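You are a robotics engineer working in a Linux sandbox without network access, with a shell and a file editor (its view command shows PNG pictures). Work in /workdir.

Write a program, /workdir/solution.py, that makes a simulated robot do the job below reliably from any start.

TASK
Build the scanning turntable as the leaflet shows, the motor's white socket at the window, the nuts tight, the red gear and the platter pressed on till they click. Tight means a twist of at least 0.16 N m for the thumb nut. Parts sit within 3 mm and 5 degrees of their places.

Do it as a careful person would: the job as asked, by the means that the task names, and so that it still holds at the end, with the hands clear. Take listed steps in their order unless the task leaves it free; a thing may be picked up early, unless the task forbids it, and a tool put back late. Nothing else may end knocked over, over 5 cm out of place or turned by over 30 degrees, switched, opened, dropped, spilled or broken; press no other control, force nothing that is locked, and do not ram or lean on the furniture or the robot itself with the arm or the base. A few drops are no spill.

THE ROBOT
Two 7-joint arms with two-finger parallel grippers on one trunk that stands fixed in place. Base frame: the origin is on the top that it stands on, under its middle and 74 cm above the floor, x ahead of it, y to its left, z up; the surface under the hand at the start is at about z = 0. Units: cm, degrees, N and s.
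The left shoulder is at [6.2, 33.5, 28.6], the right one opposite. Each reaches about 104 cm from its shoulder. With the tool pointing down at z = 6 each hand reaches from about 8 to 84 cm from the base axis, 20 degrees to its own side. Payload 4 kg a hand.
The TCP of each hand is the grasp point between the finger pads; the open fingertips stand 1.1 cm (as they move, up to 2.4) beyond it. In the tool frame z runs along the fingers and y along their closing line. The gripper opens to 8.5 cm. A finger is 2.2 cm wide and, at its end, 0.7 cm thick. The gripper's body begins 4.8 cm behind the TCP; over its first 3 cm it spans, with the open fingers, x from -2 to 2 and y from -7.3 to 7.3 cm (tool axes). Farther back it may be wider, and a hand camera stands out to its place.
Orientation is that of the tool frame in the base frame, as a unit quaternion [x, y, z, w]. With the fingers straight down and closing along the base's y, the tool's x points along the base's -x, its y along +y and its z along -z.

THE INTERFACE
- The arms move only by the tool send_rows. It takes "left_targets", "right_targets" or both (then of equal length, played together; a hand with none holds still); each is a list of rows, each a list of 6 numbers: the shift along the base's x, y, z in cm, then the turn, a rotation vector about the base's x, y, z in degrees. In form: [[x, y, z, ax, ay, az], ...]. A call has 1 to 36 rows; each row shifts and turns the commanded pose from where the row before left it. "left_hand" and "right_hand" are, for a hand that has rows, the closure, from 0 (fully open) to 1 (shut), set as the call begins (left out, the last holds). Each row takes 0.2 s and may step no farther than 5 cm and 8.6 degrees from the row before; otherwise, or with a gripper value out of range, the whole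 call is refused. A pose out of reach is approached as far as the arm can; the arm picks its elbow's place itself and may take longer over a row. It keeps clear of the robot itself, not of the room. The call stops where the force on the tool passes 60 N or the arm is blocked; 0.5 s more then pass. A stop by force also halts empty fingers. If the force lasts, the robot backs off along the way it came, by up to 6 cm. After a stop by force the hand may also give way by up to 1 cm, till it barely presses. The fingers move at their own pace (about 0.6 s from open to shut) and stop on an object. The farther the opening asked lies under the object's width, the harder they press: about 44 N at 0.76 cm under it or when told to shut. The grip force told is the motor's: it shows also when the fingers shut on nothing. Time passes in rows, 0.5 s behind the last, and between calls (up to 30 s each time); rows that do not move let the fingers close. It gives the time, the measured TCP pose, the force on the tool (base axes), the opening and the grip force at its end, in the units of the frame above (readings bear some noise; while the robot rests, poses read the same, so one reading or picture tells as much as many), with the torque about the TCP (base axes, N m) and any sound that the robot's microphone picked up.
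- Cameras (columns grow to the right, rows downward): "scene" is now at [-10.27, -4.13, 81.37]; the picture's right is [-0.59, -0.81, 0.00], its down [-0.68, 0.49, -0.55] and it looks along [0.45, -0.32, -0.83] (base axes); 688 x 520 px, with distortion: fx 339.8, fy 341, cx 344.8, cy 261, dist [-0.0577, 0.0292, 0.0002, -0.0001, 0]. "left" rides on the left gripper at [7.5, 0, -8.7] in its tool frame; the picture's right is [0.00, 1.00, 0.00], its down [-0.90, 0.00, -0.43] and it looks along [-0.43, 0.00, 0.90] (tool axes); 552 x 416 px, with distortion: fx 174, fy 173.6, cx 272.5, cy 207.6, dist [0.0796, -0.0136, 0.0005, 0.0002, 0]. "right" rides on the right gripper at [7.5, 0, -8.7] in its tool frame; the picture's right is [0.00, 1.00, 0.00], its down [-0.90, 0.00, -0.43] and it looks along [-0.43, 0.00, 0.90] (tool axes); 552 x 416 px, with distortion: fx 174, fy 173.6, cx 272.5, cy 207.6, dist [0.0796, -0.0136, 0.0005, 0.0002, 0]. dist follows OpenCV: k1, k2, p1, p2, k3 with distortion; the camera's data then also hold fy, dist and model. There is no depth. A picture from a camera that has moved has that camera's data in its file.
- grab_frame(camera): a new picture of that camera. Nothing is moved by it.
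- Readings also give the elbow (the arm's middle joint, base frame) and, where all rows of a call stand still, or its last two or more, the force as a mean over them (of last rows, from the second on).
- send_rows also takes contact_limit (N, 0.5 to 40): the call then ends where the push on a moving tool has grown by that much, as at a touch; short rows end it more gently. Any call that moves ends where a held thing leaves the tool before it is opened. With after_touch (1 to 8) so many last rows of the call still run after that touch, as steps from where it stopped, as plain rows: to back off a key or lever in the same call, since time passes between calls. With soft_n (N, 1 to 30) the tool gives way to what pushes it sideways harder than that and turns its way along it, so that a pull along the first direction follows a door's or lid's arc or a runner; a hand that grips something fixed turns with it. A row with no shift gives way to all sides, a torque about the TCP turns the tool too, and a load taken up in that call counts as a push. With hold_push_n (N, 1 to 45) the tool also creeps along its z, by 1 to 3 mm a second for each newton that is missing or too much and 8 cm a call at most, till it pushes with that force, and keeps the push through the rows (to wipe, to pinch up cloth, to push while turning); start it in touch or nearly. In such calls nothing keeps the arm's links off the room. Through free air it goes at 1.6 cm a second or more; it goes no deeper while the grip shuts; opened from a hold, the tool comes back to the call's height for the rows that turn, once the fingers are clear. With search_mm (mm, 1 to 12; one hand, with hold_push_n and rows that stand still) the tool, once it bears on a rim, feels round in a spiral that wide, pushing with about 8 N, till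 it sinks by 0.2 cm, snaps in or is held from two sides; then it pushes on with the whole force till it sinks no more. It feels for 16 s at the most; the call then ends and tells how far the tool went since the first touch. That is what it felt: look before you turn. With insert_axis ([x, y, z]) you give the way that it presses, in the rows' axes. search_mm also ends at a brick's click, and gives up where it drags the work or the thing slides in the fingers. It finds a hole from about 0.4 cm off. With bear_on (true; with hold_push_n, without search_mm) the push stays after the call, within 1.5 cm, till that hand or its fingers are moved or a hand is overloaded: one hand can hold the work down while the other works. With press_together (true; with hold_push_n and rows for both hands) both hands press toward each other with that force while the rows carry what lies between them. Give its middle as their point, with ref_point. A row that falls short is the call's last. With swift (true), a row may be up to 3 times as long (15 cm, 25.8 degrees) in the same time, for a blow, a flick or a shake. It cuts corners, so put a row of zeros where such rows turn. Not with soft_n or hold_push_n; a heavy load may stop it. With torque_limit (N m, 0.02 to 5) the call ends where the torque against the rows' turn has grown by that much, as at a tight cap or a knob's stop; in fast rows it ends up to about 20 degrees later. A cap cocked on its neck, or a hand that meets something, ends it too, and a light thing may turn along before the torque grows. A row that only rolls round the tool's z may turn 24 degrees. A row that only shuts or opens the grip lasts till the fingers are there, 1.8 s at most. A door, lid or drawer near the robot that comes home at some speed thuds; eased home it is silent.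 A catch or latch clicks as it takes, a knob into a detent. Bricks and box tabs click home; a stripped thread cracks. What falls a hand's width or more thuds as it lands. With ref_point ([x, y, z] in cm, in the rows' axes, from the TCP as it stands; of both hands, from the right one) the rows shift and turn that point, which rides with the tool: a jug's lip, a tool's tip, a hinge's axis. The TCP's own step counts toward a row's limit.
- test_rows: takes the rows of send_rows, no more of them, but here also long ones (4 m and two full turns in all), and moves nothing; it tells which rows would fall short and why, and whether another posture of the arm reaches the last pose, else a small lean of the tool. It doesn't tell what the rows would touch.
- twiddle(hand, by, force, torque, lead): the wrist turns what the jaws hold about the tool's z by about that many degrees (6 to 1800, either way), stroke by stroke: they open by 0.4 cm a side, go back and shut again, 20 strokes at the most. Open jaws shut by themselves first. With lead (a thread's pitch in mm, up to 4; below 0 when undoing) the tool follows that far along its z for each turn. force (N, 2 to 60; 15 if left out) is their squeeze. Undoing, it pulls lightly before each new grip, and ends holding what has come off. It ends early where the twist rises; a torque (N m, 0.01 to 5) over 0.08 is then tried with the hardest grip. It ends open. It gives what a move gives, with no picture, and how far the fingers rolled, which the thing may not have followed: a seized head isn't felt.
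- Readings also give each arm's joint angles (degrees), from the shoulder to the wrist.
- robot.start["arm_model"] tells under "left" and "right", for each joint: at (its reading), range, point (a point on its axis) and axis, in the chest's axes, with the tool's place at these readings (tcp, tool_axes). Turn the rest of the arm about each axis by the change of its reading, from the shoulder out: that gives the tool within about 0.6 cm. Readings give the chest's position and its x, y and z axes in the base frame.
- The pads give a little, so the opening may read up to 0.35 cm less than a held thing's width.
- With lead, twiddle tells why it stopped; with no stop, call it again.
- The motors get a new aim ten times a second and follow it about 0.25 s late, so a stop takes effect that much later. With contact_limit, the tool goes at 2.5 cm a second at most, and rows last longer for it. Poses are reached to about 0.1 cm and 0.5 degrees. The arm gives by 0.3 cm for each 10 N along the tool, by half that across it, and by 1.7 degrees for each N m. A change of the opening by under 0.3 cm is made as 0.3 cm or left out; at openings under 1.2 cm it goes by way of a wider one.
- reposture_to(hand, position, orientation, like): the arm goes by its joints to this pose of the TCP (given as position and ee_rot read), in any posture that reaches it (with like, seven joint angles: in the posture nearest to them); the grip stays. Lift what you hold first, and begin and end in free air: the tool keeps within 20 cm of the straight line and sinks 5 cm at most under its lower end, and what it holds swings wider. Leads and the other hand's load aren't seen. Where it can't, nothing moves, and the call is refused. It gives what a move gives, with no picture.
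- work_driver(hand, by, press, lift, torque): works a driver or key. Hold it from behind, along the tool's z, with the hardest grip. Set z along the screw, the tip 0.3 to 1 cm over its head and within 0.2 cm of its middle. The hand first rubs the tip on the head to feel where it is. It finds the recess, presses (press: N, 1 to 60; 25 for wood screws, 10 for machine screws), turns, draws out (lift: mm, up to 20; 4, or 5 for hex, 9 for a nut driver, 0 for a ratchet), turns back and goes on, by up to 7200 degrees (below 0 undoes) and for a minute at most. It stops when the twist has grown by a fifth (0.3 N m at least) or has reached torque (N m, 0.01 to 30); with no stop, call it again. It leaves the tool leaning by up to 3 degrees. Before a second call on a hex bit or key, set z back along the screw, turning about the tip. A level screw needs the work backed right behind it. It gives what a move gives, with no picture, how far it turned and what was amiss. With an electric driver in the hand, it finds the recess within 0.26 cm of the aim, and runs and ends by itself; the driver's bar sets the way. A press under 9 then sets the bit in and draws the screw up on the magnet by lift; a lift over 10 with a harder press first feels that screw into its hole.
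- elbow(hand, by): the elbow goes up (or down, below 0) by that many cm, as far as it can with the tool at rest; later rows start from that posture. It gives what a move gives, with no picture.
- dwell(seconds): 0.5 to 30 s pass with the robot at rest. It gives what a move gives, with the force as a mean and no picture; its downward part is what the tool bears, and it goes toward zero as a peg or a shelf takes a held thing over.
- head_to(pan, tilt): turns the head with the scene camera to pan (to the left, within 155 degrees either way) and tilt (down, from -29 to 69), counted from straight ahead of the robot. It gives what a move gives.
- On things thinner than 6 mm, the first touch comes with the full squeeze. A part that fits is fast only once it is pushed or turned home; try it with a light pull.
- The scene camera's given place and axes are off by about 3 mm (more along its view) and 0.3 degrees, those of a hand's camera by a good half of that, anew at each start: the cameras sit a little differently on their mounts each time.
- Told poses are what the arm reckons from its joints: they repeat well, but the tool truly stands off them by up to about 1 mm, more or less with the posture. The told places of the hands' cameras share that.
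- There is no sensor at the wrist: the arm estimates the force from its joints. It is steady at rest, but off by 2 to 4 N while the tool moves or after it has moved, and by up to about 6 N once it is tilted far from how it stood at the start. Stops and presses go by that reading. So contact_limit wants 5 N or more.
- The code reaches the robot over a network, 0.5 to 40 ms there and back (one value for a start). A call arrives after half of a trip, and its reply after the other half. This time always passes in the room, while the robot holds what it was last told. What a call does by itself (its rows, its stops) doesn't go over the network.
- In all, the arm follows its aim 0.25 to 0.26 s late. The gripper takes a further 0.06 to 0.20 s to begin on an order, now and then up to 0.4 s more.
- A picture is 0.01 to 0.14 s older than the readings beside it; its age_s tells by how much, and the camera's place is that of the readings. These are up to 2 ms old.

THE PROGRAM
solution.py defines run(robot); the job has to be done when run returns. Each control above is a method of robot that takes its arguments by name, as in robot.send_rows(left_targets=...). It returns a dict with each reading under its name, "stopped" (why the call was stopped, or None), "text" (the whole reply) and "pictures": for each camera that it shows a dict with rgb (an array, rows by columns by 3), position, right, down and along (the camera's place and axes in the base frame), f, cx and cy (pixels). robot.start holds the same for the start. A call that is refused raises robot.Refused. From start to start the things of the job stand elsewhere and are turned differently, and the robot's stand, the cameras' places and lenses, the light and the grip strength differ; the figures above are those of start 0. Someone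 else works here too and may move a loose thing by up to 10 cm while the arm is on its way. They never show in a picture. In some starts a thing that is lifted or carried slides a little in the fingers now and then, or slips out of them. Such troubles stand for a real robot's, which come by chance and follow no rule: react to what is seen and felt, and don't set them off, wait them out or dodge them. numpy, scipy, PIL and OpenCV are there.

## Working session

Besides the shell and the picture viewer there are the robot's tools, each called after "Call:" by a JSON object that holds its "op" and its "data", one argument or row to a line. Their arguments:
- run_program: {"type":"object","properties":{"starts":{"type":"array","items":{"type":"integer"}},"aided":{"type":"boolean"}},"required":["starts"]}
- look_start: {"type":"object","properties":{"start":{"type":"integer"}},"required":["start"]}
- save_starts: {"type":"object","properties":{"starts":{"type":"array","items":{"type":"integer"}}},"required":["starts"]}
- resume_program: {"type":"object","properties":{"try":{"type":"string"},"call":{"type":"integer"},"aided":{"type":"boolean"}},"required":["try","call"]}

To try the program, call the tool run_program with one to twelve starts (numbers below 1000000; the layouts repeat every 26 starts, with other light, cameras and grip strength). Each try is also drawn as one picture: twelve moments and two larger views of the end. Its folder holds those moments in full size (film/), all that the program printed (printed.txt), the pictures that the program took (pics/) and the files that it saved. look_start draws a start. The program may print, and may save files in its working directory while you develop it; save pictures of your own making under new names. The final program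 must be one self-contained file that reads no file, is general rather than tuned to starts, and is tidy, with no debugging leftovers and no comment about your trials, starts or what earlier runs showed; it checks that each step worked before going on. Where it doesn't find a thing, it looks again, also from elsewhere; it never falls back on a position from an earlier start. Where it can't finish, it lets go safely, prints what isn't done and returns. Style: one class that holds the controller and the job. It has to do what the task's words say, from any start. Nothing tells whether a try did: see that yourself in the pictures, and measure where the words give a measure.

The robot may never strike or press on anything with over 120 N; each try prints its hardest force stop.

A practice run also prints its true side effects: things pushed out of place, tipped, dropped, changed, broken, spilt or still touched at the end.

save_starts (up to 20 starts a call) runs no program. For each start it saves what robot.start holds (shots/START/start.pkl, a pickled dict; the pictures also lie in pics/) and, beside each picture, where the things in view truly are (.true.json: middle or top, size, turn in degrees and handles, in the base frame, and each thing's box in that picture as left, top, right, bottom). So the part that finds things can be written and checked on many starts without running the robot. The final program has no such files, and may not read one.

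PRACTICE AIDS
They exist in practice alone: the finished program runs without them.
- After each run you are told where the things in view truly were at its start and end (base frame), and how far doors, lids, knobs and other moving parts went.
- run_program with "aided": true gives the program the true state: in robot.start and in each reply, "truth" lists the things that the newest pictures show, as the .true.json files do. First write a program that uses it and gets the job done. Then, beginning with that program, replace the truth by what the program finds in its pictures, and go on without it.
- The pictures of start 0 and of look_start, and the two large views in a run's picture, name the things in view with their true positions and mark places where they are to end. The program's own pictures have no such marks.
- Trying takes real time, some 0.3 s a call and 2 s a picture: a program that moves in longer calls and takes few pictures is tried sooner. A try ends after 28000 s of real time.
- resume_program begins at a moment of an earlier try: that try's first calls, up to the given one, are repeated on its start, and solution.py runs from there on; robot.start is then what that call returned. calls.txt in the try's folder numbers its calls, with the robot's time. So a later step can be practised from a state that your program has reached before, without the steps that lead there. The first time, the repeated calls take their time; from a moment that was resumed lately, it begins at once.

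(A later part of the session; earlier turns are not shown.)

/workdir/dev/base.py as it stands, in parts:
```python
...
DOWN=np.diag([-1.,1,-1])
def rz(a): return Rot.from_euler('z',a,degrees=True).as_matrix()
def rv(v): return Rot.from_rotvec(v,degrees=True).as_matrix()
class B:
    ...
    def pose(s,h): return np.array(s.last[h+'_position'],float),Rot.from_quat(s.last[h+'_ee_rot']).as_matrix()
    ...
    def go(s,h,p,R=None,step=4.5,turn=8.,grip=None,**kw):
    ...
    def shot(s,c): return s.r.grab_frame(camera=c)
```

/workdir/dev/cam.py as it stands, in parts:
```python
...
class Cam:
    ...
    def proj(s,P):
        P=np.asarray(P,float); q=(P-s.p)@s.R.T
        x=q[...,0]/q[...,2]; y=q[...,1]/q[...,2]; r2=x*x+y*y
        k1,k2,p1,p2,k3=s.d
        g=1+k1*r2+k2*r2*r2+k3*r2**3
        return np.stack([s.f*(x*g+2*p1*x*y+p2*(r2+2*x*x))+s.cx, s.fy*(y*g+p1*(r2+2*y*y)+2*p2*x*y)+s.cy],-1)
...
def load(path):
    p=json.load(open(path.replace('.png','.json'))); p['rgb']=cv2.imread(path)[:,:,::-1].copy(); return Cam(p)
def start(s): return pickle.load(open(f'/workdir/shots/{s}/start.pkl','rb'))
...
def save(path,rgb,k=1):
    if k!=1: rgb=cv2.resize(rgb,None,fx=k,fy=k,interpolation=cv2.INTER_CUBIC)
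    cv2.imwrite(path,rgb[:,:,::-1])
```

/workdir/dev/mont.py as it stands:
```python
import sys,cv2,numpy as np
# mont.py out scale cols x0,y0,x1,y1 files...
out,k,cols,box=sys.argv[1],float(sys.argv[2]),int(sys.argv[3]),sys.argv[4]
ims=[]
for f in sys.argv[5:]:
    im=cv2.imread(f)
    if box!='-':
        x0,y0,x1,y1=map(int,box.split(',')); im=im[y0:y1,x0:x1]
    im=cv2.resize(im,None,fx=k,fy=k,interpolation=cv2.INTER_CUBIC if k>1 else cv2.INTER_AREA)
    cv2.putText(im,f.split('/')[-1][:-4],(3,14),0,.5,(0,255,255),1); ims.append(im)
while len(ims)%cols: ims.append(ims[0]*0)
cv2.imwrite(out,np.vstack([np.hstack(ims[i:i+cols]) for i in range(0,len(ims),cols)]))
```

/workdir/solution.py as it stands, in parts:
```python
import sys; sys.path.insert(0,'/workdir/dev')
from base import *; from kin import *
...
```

View /workdir/v/a.png

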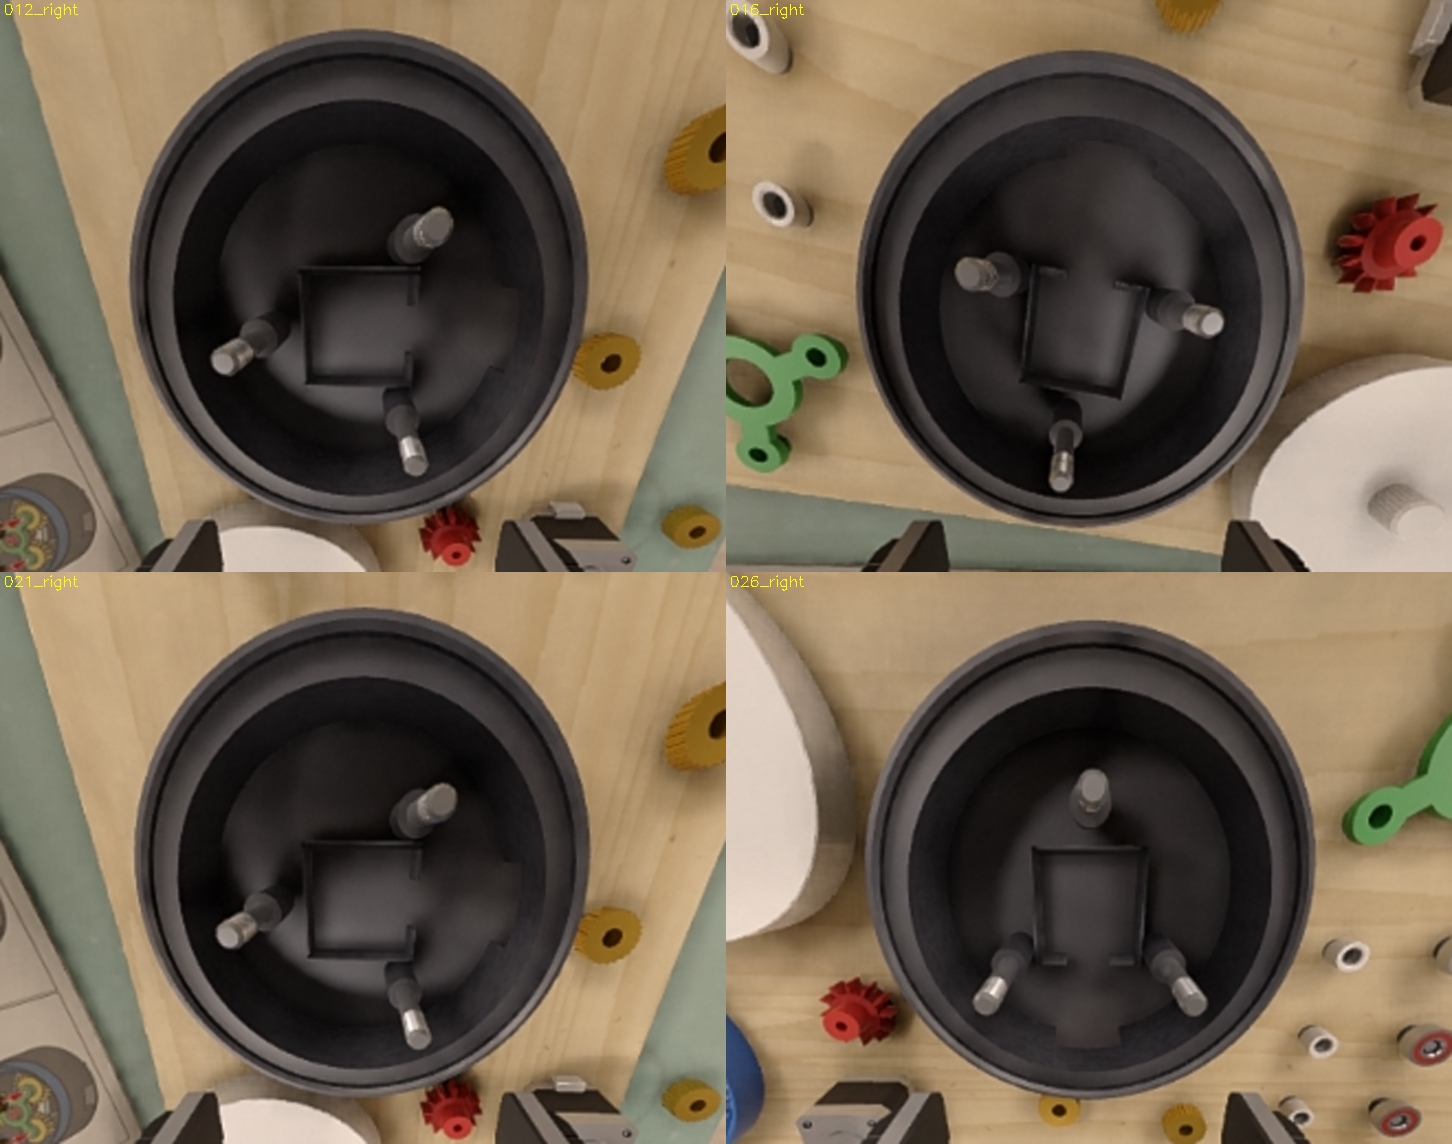

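View /workdir/v/b.png

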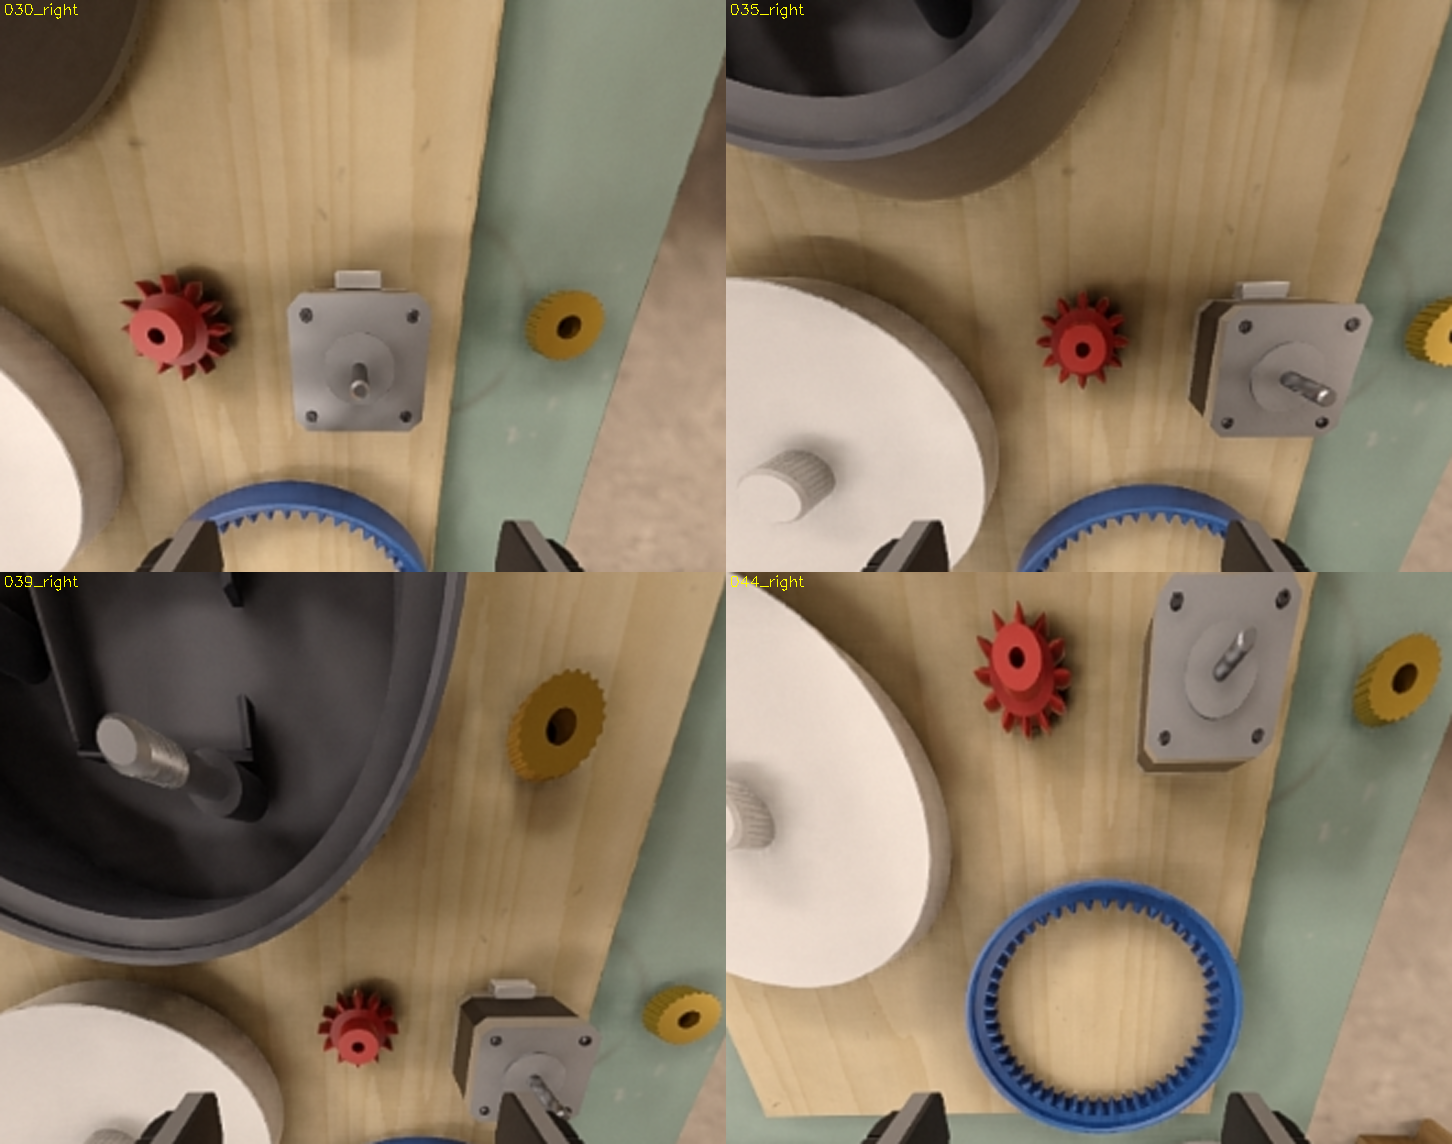

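View /workdir/v/c.png

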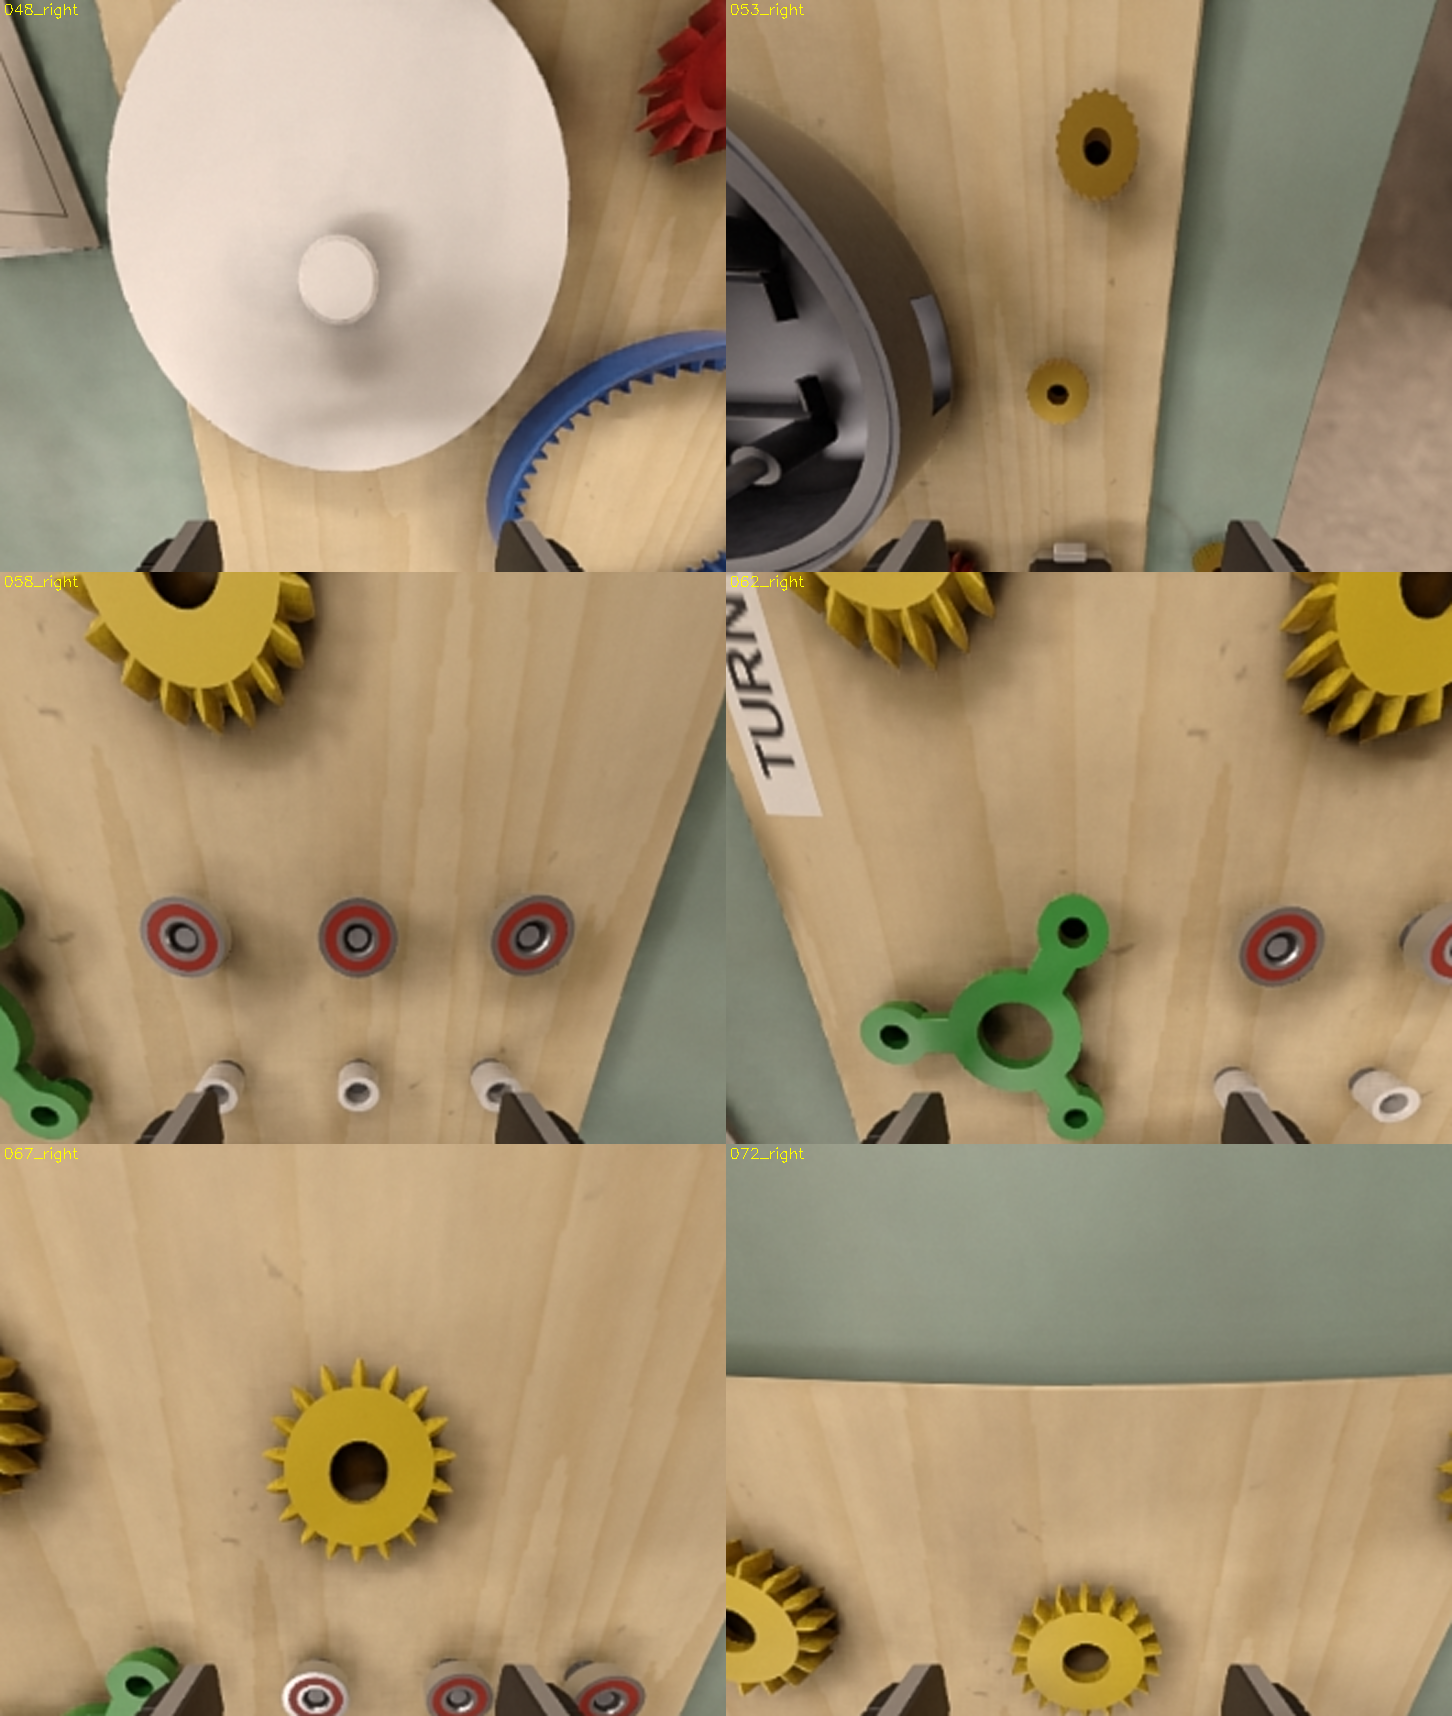

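```bash
cd /workdir; cat > /tmp/m.py <<'E'
import sys; sys.path.insert(0,'/workdir/dev')
from cam import *
ims=[]
for s in (12,20,11,18,17,23):
    c=Cam(start(s)['pictures']['scene']); im=c.rgb.copy(); cv2.putText(im,str(s),(5,25),0,1,(255,255,0),2); ims.append(im)
save('v/a.png',np.vstack([np.hstack(ims[:3]),np.hstack(ims[3:])]))
E
python3 /tmp/m.py
```

```text
(no output)
```

View /workdir/v/a.png

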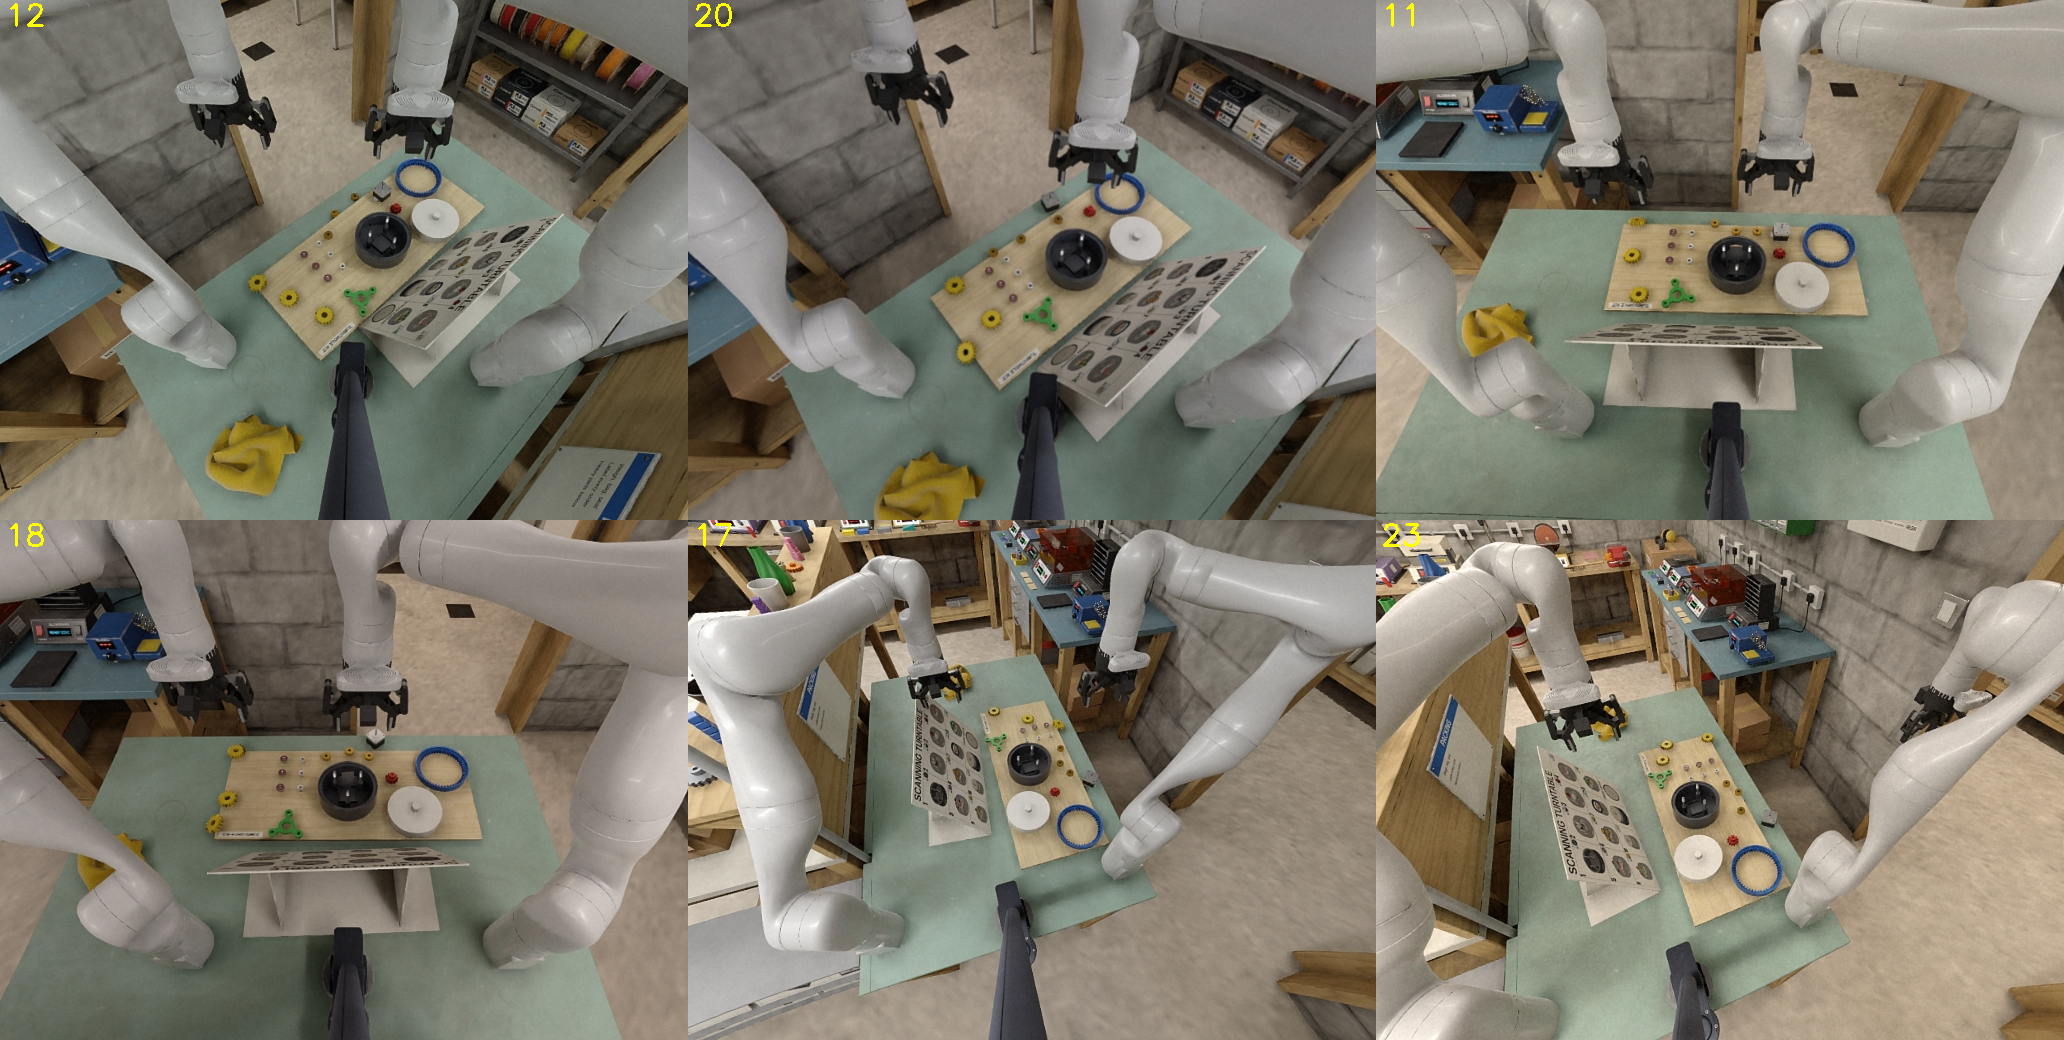

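```bash
cd /workdir/dev; cat > meas.py <<'E'
from cam import *
from scipy.optimize import least_squares
from scipy.spatial.transform import Rotation as Rot
from scipy.ndimage import map_coordinates, gaussian_filter
import copy
def corr(c,h):
    d=copy.copy(c); d.p=c.p+h[:3]@c.R; d.R=Rot.from_rotvec(np.radians(h[3:])).as_matrix()@c.R; return d
def circ(x,y,z,r,a): return np.stack([x+r*np.cos(a),y+r*np.sin(a),z+0*a],-1)
def edges(c,P,P2,w,thr=3):
    u=c.proj(P); t=c.proj(P2)-u; t/=np.linalg.norm(t,axis=1)[:,None]; n=np.stack([-t[:,1],t[:,0]],1)
    s=np.arange(-w,w+.01,.25); g=u[:,None]+s[None,:,None]*n[:,None]
    im=gaussian_filter(c.rgb.astype(float),(.6,.6,0))
    v=np.stack([map_coordinates(im[...,k],[g[...,1],g[...,0]],order=3,mode='nearest') for k in range(3)],-1)
    d=np.linalg.norm(np.gradient(v,axis=1),axis=-1)*4
    i=d.argmax(1); ok=(i>0)&(i<len(s)-1)&(d.max(1)>thr)&(u[:,0]>3)&(u[:,0]<548)&(u[:,1]>3)&(u[:,1]<412)&(((P-c.p)@c.R[2])>1)
    i=np.clip(i,1,len(s)-2); k=np.arange(len(u)); a,b,cc=d[k,i-1],d[k,i],d[k,i+1]
    o=s[i]+.25*.5*(a-cc)/np.minimum(a-2*b+cc,-1e-9)
    return u+o[:,None]*n,n,ok
def ortho(c,x,y,z,half,K):
    a=np.arange(-half*K,half*K+1)/K; X,Y=np.meshgrid(x+a,y-a); uv=c.proj(np.stack([X,Y,X*0+z],-1)).astype('f4')
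    return cv2.remap(c.rgb,uv[...,0],uv[...,1],cv2.INTER_CUBIC)
def grid(im,half,K):
    im=im.copy(); n=int(half*K)
    for i in range(-int(half*2),int(half*2)+1):
        L=8 if i%2==0 else 4; p=int(round(n+i*K/2))
        cv2.line(im,(p,n-L),(p,n+L),(0,255,255),1); cv2.line(im,(n-L,p),(n+L,p),(0,255,255),1)
    return im
def fitc(cams,c0,h,fix=(),ws=(4,2.5,1.5,1.5),arc=None):
    c0=np.array(c0,float); a=np.linspace(0,2*np.pi,120,endpoint=False) if arc is None else np.radians(np.linspace(*arc,60))
    cs=[corr(c,h) for c in cams]; free=[i for i in range(4) if i not in fix]
    for w in ws:
        E=[edges(c,circ(*c0,a),circ(*c0,a+.01),w) for c in cs]
        def f(p):
            q=c0.copy(); q[free]=p
            return np.concatenate([((c.proj(circ(*q,a))-u)*n).sum(1)[ok] for c,(u,n,ok) in zip(cs,E)])
        r=least_squares(f,c0[free],loss='cauchy',f_scale=.3); c0[free]=r.x
    return c0.round(3),round(np.median(abs(r.fun)),2),len(r.fun)
def bundle(obs,circles,h0=np.zeros(6),ws=(4,2.5,1.5,1.5),fixz={}):
    C=np.array(circles,float); h=h0.copy(); a=np.linspace(0,2*np.pi,90,endpoint=False)
    for w in ws:
        E=[edges(corr(c,h),circ(*C[k],a),circ(*C[k],a+.01),w) for c,k in obs]
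        def f(p):
            h=p[:6]; Q=p[6:].reshape(-1,4)
            return np.concatenate([((corr(c,h).proj(circ(*Q[k],a))-u)*n).sum(1)[ok] for (c,k),(u,n,ok) in zip(obs,E)]+[h/[.2,.2,.3,.2,.2,.2]*.2]+[[(Q[k,2]-z)*30] for k,z in fixz.items() for _ in range(20)])
        r=least_squares(f,np.r_[h,C.ravel()],loss='cauchy',f_scale=.3); h=r.x[:6]; C=r.x[6:].reshape(-1,4)
    return h,C,np.median(abs(r.fun))
E
cat > /tmp/t.py <<'E'
import sys; sys.path.insert(0,'/workdir/dev')
from meas import *
L=lambda n: load(f'/workdir/runs/005_start0/pics/{n:03d}_right.png')
B=[L(n) for n in (12,16,26,7)]
for z in (5.5,6,6.5,7,7.5): print(z,fitc(B,[46.7,-16.7,z,7.5],np.zeros(6),ws=(6,4,2,1.5)))
obs=[(c,0) for c in B]+[(L(n),1) for n in (67,72)]+[(L(n),2) for n in (58,62)]+[(L(n),3) for n in (30,35,39,44)]
h,C,m=bundle(obs,[[46.7,-16.7,6.5,7.5],[71.7,-20.6,2.4,.7],[64.5,-19.1,2.7,.9],[34.9,-22.2,3.9,.7]],ws=(5,3,2,1.5,1.5),fixz={1:2.4,2:2.7,3:3.9})
print(h.round(3),C.round(3),m)
E
python3 /tmp/t.py
```

```text
5.5 (array([ 46.686, -17.179,   6.603,   7.062]), np.float64(0.43), 311)
6 (array([ 46.875, -16.742,   6.518,   7.523]), np.float64(0.25), 379)
6.5 (array([ 46.876, -16.745,   6.503,   7.531]), np.float64(0.23), 371)
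7 (array([ 46.849, -16.618,   7.394,   7.505]), np.float64(0.24), 423)
7.5 (array([ 46.849, -16.618,   7.394,   7.505]), np.float64(0.24), 423)
[-0.185 -0.35   0.185  0.246 -0.526 -0.015] [[ 46.866 -16.654   5.888   7.704]
 [ 72.003 -20.444   2.402   0.762]
 [ 64.784 -19.043   2.7     0.908]
 [ 35.187 -22.08    3.897   0.807]] 0.15150316610017087
```

```bash
cd /workdir/dev; cat > /tmp/t.py <<'E'
import sys; sys.path.insert(0,'/workdir/dev')
from meas import *
L=lambda n: load(f'/workdir/runs/005_start0/pics/{n:03d}_right.png')
def px(x,y): return np.array([(x%726+.5)/2.2-.5+110,(y%572+.5)/2.2-.5])
B=[L(n) for n in (12,16,21,26)]
def T(name,cs,pts):
    P=tri(cs,[px(*p) for p in pts]); print(name,P.round(2),[np.round(c.proj(P)-px(*p),1).tolist() for c,p in zip(cs,pts)])
T('tip back',B,[(226,362),(1061,480),(231,936),(1093,784)])
T('tip +x',B,[(438,222),(969,271),(442,798),(1194,1002)])
T('tip -x',B,[(415,464),(1212,323),(419,1037),(986,1002)])
T('pocket corner +x back',B,[(300,268),(1020,382),(303,843),(1147,848)])
T('pocket corner -x back',B,[(306,384),(1121,399),(309,958),(1032,848)])
T('pocket corner +x front',B,[(421,268),(1031,266),(423,843),(1144,964)])
T('shoulder back',B,[(260,335),(1066,432),(263,909),(1091,803)])
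M=[L(n) for n in (30,35,44)]
T('shaft tip',M,[(359,390),(1325,396),(1245,638)])
T('screw',M,[(306,315),(1245,327),(1177,600)])
T('screw',M,[(413,317),(1352,324),(1283,598)])
T('screw',M,[(312,416),(1227,423),(1165,738)])
T('screw',M,[(406,417),(1322,422),(1257,736)])
T('sun hole',M,[(156,336),(1082,350),(1017,657)])
T('socket',M[:2],[(336,271),(1236,283)])
T('socket',M[:2],[(380,271),(1289,282)])
T('nut',M,[(569,326),(1452,336),(1405,678)])
ims=[grid(ortho(L(12),46.7,-16.7,6.9,8.5,40),8.5,40),grid(ortho(L(26),46.7,-16.7,6.9,8.5,40),8.5,40)]
ims=[(255*(i/255.)**.6).astype('u1') for i in ims]
save('/workdir/v/a.png',np.hstack(ims))
E
python3 /tmp/t.py
```

```text
tip back [ 46.81 -12.86  10.03] [[-1.1, -0.2], [-0.5, -0.4], [-0.6, -0.4], [-1.6, 1.7]]
tip +x [ 50.18 -18.61   9.81] [[-1.5, 0.6], [-0.6, -1.2], [-0.4, 0.0], [-0.2, 0.6]]
tip -x [ 43.52 -18.53  10.01] [[-0.6, 0.2], [-1.7, -1.1], [-0.4, 0.3], [-1.1, 0.5]]
pocket corner +x back [ 49.22 -14.27   3.9 ] [[-0.8, 0.3], [-0.0, -0.6], [-0.3, -0.3], [-0.1, 0.6]]
pocket corner -x back [ 44.51 -14.25   3.75] [[-0.2, 0.2], [-0.6, -0.3], [-0.1, -0.1], [-0.6, 0.2]]
pocket corner +x front [ 49.27 -19.     4.35] [[-1.3, -0.2], [-0.7, -0.6], [-0.5, -0.6], [-1.4, 1.2]]
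shoulder back [ 46.87 -12.81   5.49] [[-0.3, 0.4], [-0.9, -0.4], [0.2, 0.2], [-0.6, -0.1]]
shaft tip [ 34.3  -28.63   7.61] [[-0.6, -0.2], [0.3, -0.2], [0.3, 0.5]]
screw [ 35.85 -27.11   5.39] [[-0.4, 0.3], [0.6, -0.7], [-0.1, 0.7]]
screw [ 35.84 -30.22   5.37] [[-0.5, -0.2], [0.6, -0.2], [-0.0, 0.7]]
screw [ 32.73 -27.12   5.33] [[-0.3, 0.3], [0.4, -0.5], [-0.1, 0.4]]
screw [ 32.73 -30.21   5.34] [[-0.4, -0.0], [0.2, -0.2], [0.2, 0.3]]
sun hole [ 35.02 -22.15   4.25] [[-0.3, 0.4], [0.2, -0.6], [0.1, 0.4]]
socket [ 36.95 -27.86   1.8 ] [[-0.0, 0.5], [0.1, -0.5]]
socket [ 36.96 -29.4    2.6 ] [[-0.0, 0.5], [0.1, -0.5]]
nut [ 35.18 -26.    19.79] [[187.8, -237.8], [5686.7, 4074.1], [59210.8, -210932.6]]
```

View /workdir/v/a.png

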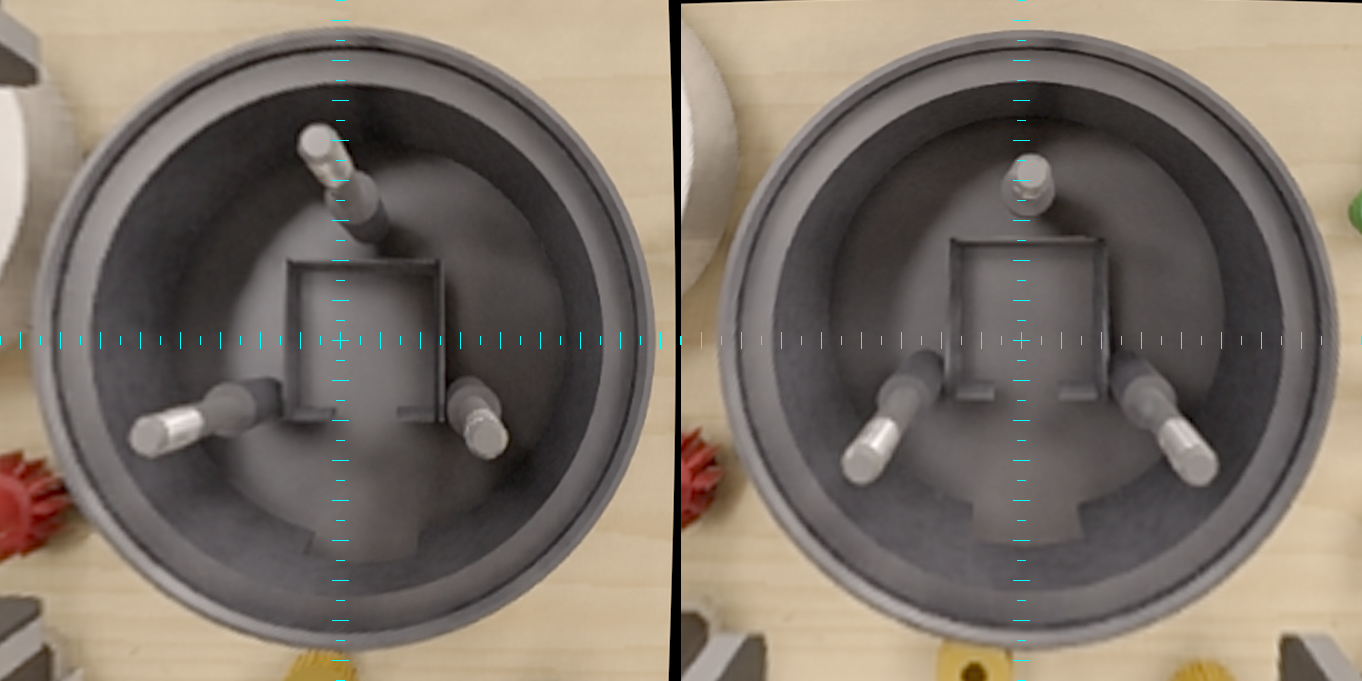

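```bash
cd /workdir; cat > solution.py <<'E'
import sys; sys.path.insert(0,'/workdir/dev')
from base import *; from kin import *
def run(robot):
    b=B(robot); a=Arm(robot.start,'right')
    b.go('left',[50,30,42],DOWN)
    R=rz(180)@DOWN
    p=np.array([40,-25,30.])
    q=a.ik(p,R,[10,20,0,90,0,70,0])
    b.last=robot.reposture_to(hand='right',position=list(p),orientation=list(Rot.from_matrix(R).as_quat()),like=list(q))
    for yaw in (180,120,60,120,180,240,300):
        R=rz(yaw)@DOWN
        b.go('right',np.array([46.7,-16.7,13.5])-R[:,0]*3,R)
        if yaw!=120 or True: b.shot('right')
    R=rz(180)@DOWN
    b.go('right',[46,-28,16],R)
    # command semantics
    for i in range(3):
        r=robot.send_rows(right_targets=[[0,0,0,0,0,0]]); print('zero',r['right_position'],r['right_ee_rot'])
    for i in range(8):
        r=robot.send_rows(right_targets=[[0.03,0,0,0,0,0]]); print('0.03',r['right_position'],r['right_ee_rot'])
    for i in range(6):
        r=robot.send_rows(right_targets=[[(-1)**i*2,0,0,0,0,0]]); print('2',r['right_position'],r['right_ee_rot'])
    b.last=r
    # finger length by touch on the board
    for g in (0,.25,.5,.75,.9,1):
        b.go('right',[72,-27,6],rz(270)@DOWN,grip=g) if g==0 and False else None
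    b.go('right',[55,-24,16],rz(180+0)@DOWN)
    b.go('right',[68,-27.5,16],rz(180+0)@DOWN)
    for g in (0,.2,.4,.6,.75,.9,1):
        b.go('right',[68.3,-27.5,4.5],grip=g)
        b.last=robot.send_rows(right_targets=[[0]*6]*3)
        b.shot('right'); f0=b.last['right_contact_force']
        r=b.last=robot.send_rows(right_targets=[[0,0,-.1,0,0,0]]*25,contact_limit=6)
        print('TOUCH',g,r['right_finger_gap'],r['right_finger_force'],r['right_position'],f0,r['right_contact_force'],r['stopped'])
    print(r['text'])
    b.go('right',[68,-27.5,16],grip=0)
    # side views from the open side of the board
    R=rv([42,0,0])@rz(90)@DOWN
    b.go('right',[62,-28,16],rz(90)@DOWN)
    b.go('right',[62,-28,16],R)
    for p in ([76,-28,5.5],[62,-32,5.],[48,-32,6],[33,-35,6],[22,-36,6.5]):
        c=b.pose('right')[0]; b.go('right',[c[0],c[1],14],R); b.go('right',[p[0],p[1],14],R)
        b.go('right',p,R); b.shot('right')
E
```

```text
(no output)
```

Call:
{"op": "run_program", "data": {
  "starts": [0]
}}

```text
start 0: the program ran to its end; ended at 108 s after 87 calls; force stops 0; side effects: none; picture: runs/006_start0/film.png
truly, at the start (base frame, cm): turntable base middle [46.7, -16.7, 5.6], turned 0.0 degrees; turntable motor middle [34.5, -28.7, 4.3], turned 90.0 degrees; nylon spacer middle [59.2, -28.7, 2.1], turned 0.0 degrees; planet bearing middle [64.5, -28.7, 2.4], turned 0.0 degrees; planet gear middle [78.0, -32.7, 1.8], turned -118.0 degrees; nylon spacer middle [59.2, -23.9, 2.1], turned 0.0 degrees; planet bearing middle [64.5, -23.9, 2.4], turned 0.0 degrees; planet gear middle [71.7, -20.6, 1.8], turned 0.0 degrees; nylon spacer middle [59.2, -19.1, 2.1], turned 0.0 degrees; planet bearing middle [64.5, -19.1, 2.4], turned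 0.0 degrees; planet gear middle [73.1, -9.9, 1.8], turned 90.0 degrees; ring gear middle [21.0, -25.5, 2.3], turned 0.0 degrees; gear bridge middle [61.7, -10.6, 1.9], turned 0.0 degrees; sun gear middle [34.9, -22.2, 2.6], turned 0.0 degrees; thumb nut middle [34.9, -36.7, 0.7], turned 65.0 degrees; thumb nut middle [45.1, -28.3, 1.9], turned -177.0 degrees
truly, at the end (base frame, cm): turntable base middle [46.7, -16.7, 5.6], turned 0.0 degrees; turntable motor middle [34.5, -28.7, 4.3], turned 90.0 degrees; nylon spacer middle [59.2, -28.7, 2.1], turned 0.0 degrees; planet bearing middle [64.5, -28.7, 2.4], turned 0.0 degrees; planet gear middle [78.0, -32.7, 1.8], turned -118.0 degrees; nylon spacer middle [59.2, -23.9, 2.1], turned 0.0 degrees; planet bearing middle [64.5, -23.9, 2.4], turned 0.0 degrees; planet gear middle [71.7, -20.6, 1.8], turned 0.0 degrees; nylon spacer middle [59.2, -19.1, 2.1], turned 0.0 degrees; planet bearing middle [64.5, -19.1, 2.4], turned 0.0 degrees; planet gear middle [73.1, -9.9, 1.8], turned 90.0 degrees; ring gear middle [21.0, -25.5, 2.3], turned 0.0 degrees; gear bridge middle [61.7, -10.6, 1.9], turned 0.0 degrees; sun gear middle [34.9, -22.2, 2.6], turned 0.0 degrees; thumb nut middle [34.9, -36.7, 0.7], turned 65.0 degrees; thumb nut middle [45.1, -28.3, 1.9], turned -177.0 degrees
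ne [4.7, 49.5, -0.7, 57.0, 0.6, 73.3, -5.2]
go right [ 62 -28  16] err [ 0.   -0.01  0.04] [-0.1 -0.2 -0.2] F [0.8, -0.2, 0.3] gap 8.52 None [16.2, 41.8, 20.9, 74.7, -15.0, 65.9, -84.4]
go right [ 62 -28  16] err [ 0.01  0.02 -0.08] [-0.2  0.2  0.5] F [1.0, 0.7, 0.1] gap 8.52 None [-14.6, 49.3, 2.0, 73.5, -42.7, 76.4, -55.8]
go right [ 62.01 -27.98  14.  ] err [-0.04 -0.06  0.  ] [ 0.3 -0.1 -0.1] F [1.7, 0.2, -0.7] gap 8.52 None [-15.1, 50.7, 1.6, 75.0, -43.6, 74.1, -53.7]
go right [ 76 -28  14] err [0.05 0.06 0.03] [-0.1  0.2 -0.2] F [1.3, 0.5, 0.8] gap 8.52 None [-12.2, 74.2, 2.9, 21.3, -43.6, 94.8, -76.8]
go right [ 76.  -28.    5.5] err [-0.02 -0.02  0.  ] [ 0.2 -0.3 -0. ] F [1.9, -0.5, 0.0] gap 8.52 None [-12.4, 78.9, 2.3, 26.2, -43.3, 87.4, -69.9]
go right [ 75.98 -28.02  14.  ] err [0.02 0.   0.  ] [-0.1  0.1 -0.2] F [1.5, 0.0, 0.5] gap 8.52 None [-12.4, 73.8, 2.1, 22.1, -42.7, 94.2, -76.4]
go right [ 62 -32  14] err [ 0.04 -0.04 -0.11] [-0.2  0.1  0.3] F [1.8, 0.6, 1.6] gap 8.52 None [-18.0, 52.2, 2.8, 71.3, -42.0, 78.0, -52.6]
go right [ 62. -32.   5.] err [0.12 0.01 0.03] [ 0.5  0.1 -0.1] F [1.2, -0.4, 0.8] gap 8.52 None [-18.8, 60.4, 1.7, 72.7, -43.8, 71.0, -46.4]
go right [ 62.12 -31.99  14.  ] err [-0.07  0.06  0.07] [-0.6  0.2 -0. ] F [1.8, -0.5, -0.1] gap 8.52 None [-17.8, 51.8, 2.7, 71.6, -41.8, 77.6, -53.2]
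go right [ 48 -32  14] err [-0.08 -0.08 -0.01] [ 0.1 -0.4 -0.3] F [2.5, -1.2, 0.5] gap 8.52 None [-24.3, 38.8, 1.9, 102.3, -42.5, 67.2, -37.0]
go right [ 48 -32   6] err [ 0.05  0.02 -0.07] [0.3 0.1 0.3] F [1.9, -0.7, 0.4] gap 8.52 None [-24.8, 48.6, 0.7, 102.8, -45.2, 59.7, -29.9]
go right [ 48.05 -31.98  14.  ] err [0.07 0.02 0.07] [-0.3  0.1  0.3] F [1.2, 0.1, 0.7] gap 8.52 None [-23.4, 38.9, 2.3, 101.4, -41.9, 67.8, -38.1]
go right [ 33 -35  14] err [-0.13 -0.01  0.  ] [-0.2 -0.4 -0.6] F [2.2, -0.9, 0.3] gap 8.52 None [-36.2, 29.6, 6.1, 124.0, -37.6, 63.5, -19.7]
go right [ 33 -35   6] err [ 0.07  0.03 -0.06] [0.3 0.3 0.2] F [1.9, -1.2, 1.8] gap 8.52 None [-37.2, 42.6, 4.0, 124.7, -43.0, 53.0, -10.4]
go right [ 33.07 -34.97  14.  ] err [-0.04 -0.14  0.1 ] [-0.2  0.3  0. ] F [1.8, -0.1, -0.9] gap 8.52 None [-35.3, 29.9, 6.6, 123.0, -37.1, 64.4, -20.5]
go right [ 22 -36  14] err [-0.03  0.11 -0.01] [ 0.1 -0.5 -0.2] F [2.9, -0.6, 0.1] gap 8.52 None [-47.1, 25.4, 12.3, 135.7, -29.0, 61.5, -6.1]
go right [ 22.  -36.    6.5] err [ 0.    0.02 -0.07] [0.1 0.3 0.5] F [1.7, -0.1, 1.2] gap 8.52 None [-48.9, 40.1, 9.2, 137.2, -36.5, 48.0, 3.9]
```

```bash
cd /workdir; grep -E "^(zero|0.03|2 |TOUCH)" runs/006_start0/printed.txt; grep -A25 "TOUCH 1" runs/006_start0/printed.txt | head -22; F=($(ls runs/006_start0/pics/*right.png)); echo ${F[@]##*/}; python3 dev/mont.py v/a.png 2.0 2 30,0,520,270 ${F[@]:15:5} ${F[14]}
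```

```text
zero [45.9, -28.07, 16.08] [1.0, -0.002, 0.001, -0.003]
zero [45.9, -28.05, 16.08] [1.0, -0.002, 0.002, -0.003]
zero [45.9, -28.05, 16.09] [1.0, -0.002, 0.002, -0.003]
0.03 [45.9, -28.05, 16.08] [1.0, -0.002, 0.002, -0.003]
0.03 [45.9, -28.05, 16.09] [1.0, -0.002, 0.002, -0.003]
0.03 [46.0, -28.13, 16.06] [1.0, -0.002, 0.002, -0.003]
0.03 [46.06, -28.04, 16.07] [1.0, -0.002, 0.002, -0.003]
0.03 [46.06, -28.05, 16.07] [1.0, -0.002, 0.002, -0.003]
0.03 [46.06, -28.05, 16.07] [1.0, -0.002, 0.002, -0.003]
0.03 [46.12, -28.11, 16.06] [1.0, -0.002, 0.002, -0.003]
0.03 [46.12, -28.1, 16.06] [1.0, -0.002, 0.002, -0.003]
2 [48.1, -28.08, 16.08] [1.0, -0.002, 0.0, -0.003]
2 [46.07, -28.04, 16.07] [1.0, -0.003, 0.003, -0.003]
2 [48.15, -28.08, 16.01] [1.0, -0.003, 0.0, -0.003]
2 [46.09, -28.1, 16.06] [1.0, -0.003, 0.003, -0.003]
2 [48.13, -28.07, 15.99] [1.0, -0.003, 0.0, -0.003]
2 [46.11, -28.03, 16.14] [1.0, -0.003, 0.003, -0.003]
TOUCH 0 8.52 0.1 [68.4, -27.44, 2.37] [0.8, 0.5, 0.6] [-1.6, 0.4, 5.2] None
TOUCH 0.2 6.84 0.4 [68.27, -27.49, 2.98] [0.4, -0.6, -0.1] [0.8, -0.5, 1.5] stopped in row 17 (right hand): the force on the tool changed by as much as was asked; the commanded pose now lies on the row's line, as far along as the tool got
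TOUCH 0.4 5.12 0.0 [68.27, -27.5, 3.34] [-0.4, -0.8, -0.6] [0.5, -0.7, 0.8] stopped in row 16 (right hand): the force on the tool changed by as much as was asked; the commanded pose now lies on the row's line, as far along as the tool got
TOUCH 0.6 3.45 0.0 [68.28, -27.52, 3.61] [1.1, -0.5, 0.3] [0.3, -0.1, 2.8] stopped in row 13 (right hand): the force on the tool changed by as much as was asked; the commanded pose now lies on the row's line, as far along as the tool got
TOUCH 0.75 2.16 0.0 [68.36, -27.45, 3.7] [0.7, -0.3, 0.4] [0.5, -0.8, 1.7] stopped in row 12 (right hand): the force on the tool changed by as much as was asked; the commanded pose now lies on the row's line, as far along as the tool got
TOUCH 0.9 0.88 0.0 [68.27, -27.58, 3.73] [0.9, 0.1, 0.2] [0.2, 0.3, 1.6] stopped in row 12 (right hand): the force on the tool changed by as much as was asked; the commanded pose now lies on the row's line, as far along as the tool got
TOUCH 1 0.0 35.0 [68.31, -27.45, 3.69] [-0.3, 0.6, 0.6] [0.8, 1.3, 1.1] stopped in row 13 (right hand): the force on the tool changed by as much as was asked; the commanded pose now lies on the row's line, as far along as the tool got
TOUCH 1 0.0 35.0 [68.31, -27.45, 3.69] [-0.3, 0.6, 0.6] [0.8, 1.3, 1.1] stopped in row 13 (right hand): the force on the tool changed by as much as was asked; the commanded pose now lies on the row's line, as far along as the tool got
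time: 84.4
left_position: [50.02, 29.94, 42.01]
left_ee_rot: [0.0, 1.0, 0.0, 0.0]
left_contact_force: [0.0, 0.7, -0.4]
left_moment: [0.04, 0.21, -0.2]
left_finger_gap: 8.52
left_finger_force: 0.1
left_joint angles: [-9.2, 19.4, -20.7, 63.5, 6.8, 98.3, 170.5]
left_elbow: [19.51, 35.79, 68.4]
right_position: [68.31, -27.45, 3.69]
right_ee_rot: [1.0, 0.002, 0.001, 0.0]
right_contact_force: [0.8, 1.3, 1.1]
right_moment: [0.0, 0.17, 0.11]
right_finger_gap: 0.0
right_finger_force: 35.0
right_joint angles: [4.7, 57.9, -0.7, 63.4, 0.6, 58.6, -5.2]
right_elbow: [41.6, -30.6, 51.01]
right joints allow a turn about the tool's z of: [200.0, -210.0]
chest position: [-0.0, 0.01, 28.58]
chest axes: [[1.0, 0.0, 0.0], [0.0, 1.0, 0.0], [0.0, 0.0, 1.0]]
head pan, tilt: [-35.8, 56.4]
000_right.png 005_right.png 007_right.png 010_right.png 012_right.png 014_right.png 017_right.png 019_right.png 046_right.png 051_right.png 056_right.png 061_right.png 066_right.png 071_right.png 076_right.png 086_right.png 091_right.png 095_right.png 100_right.png 105_right.png
```

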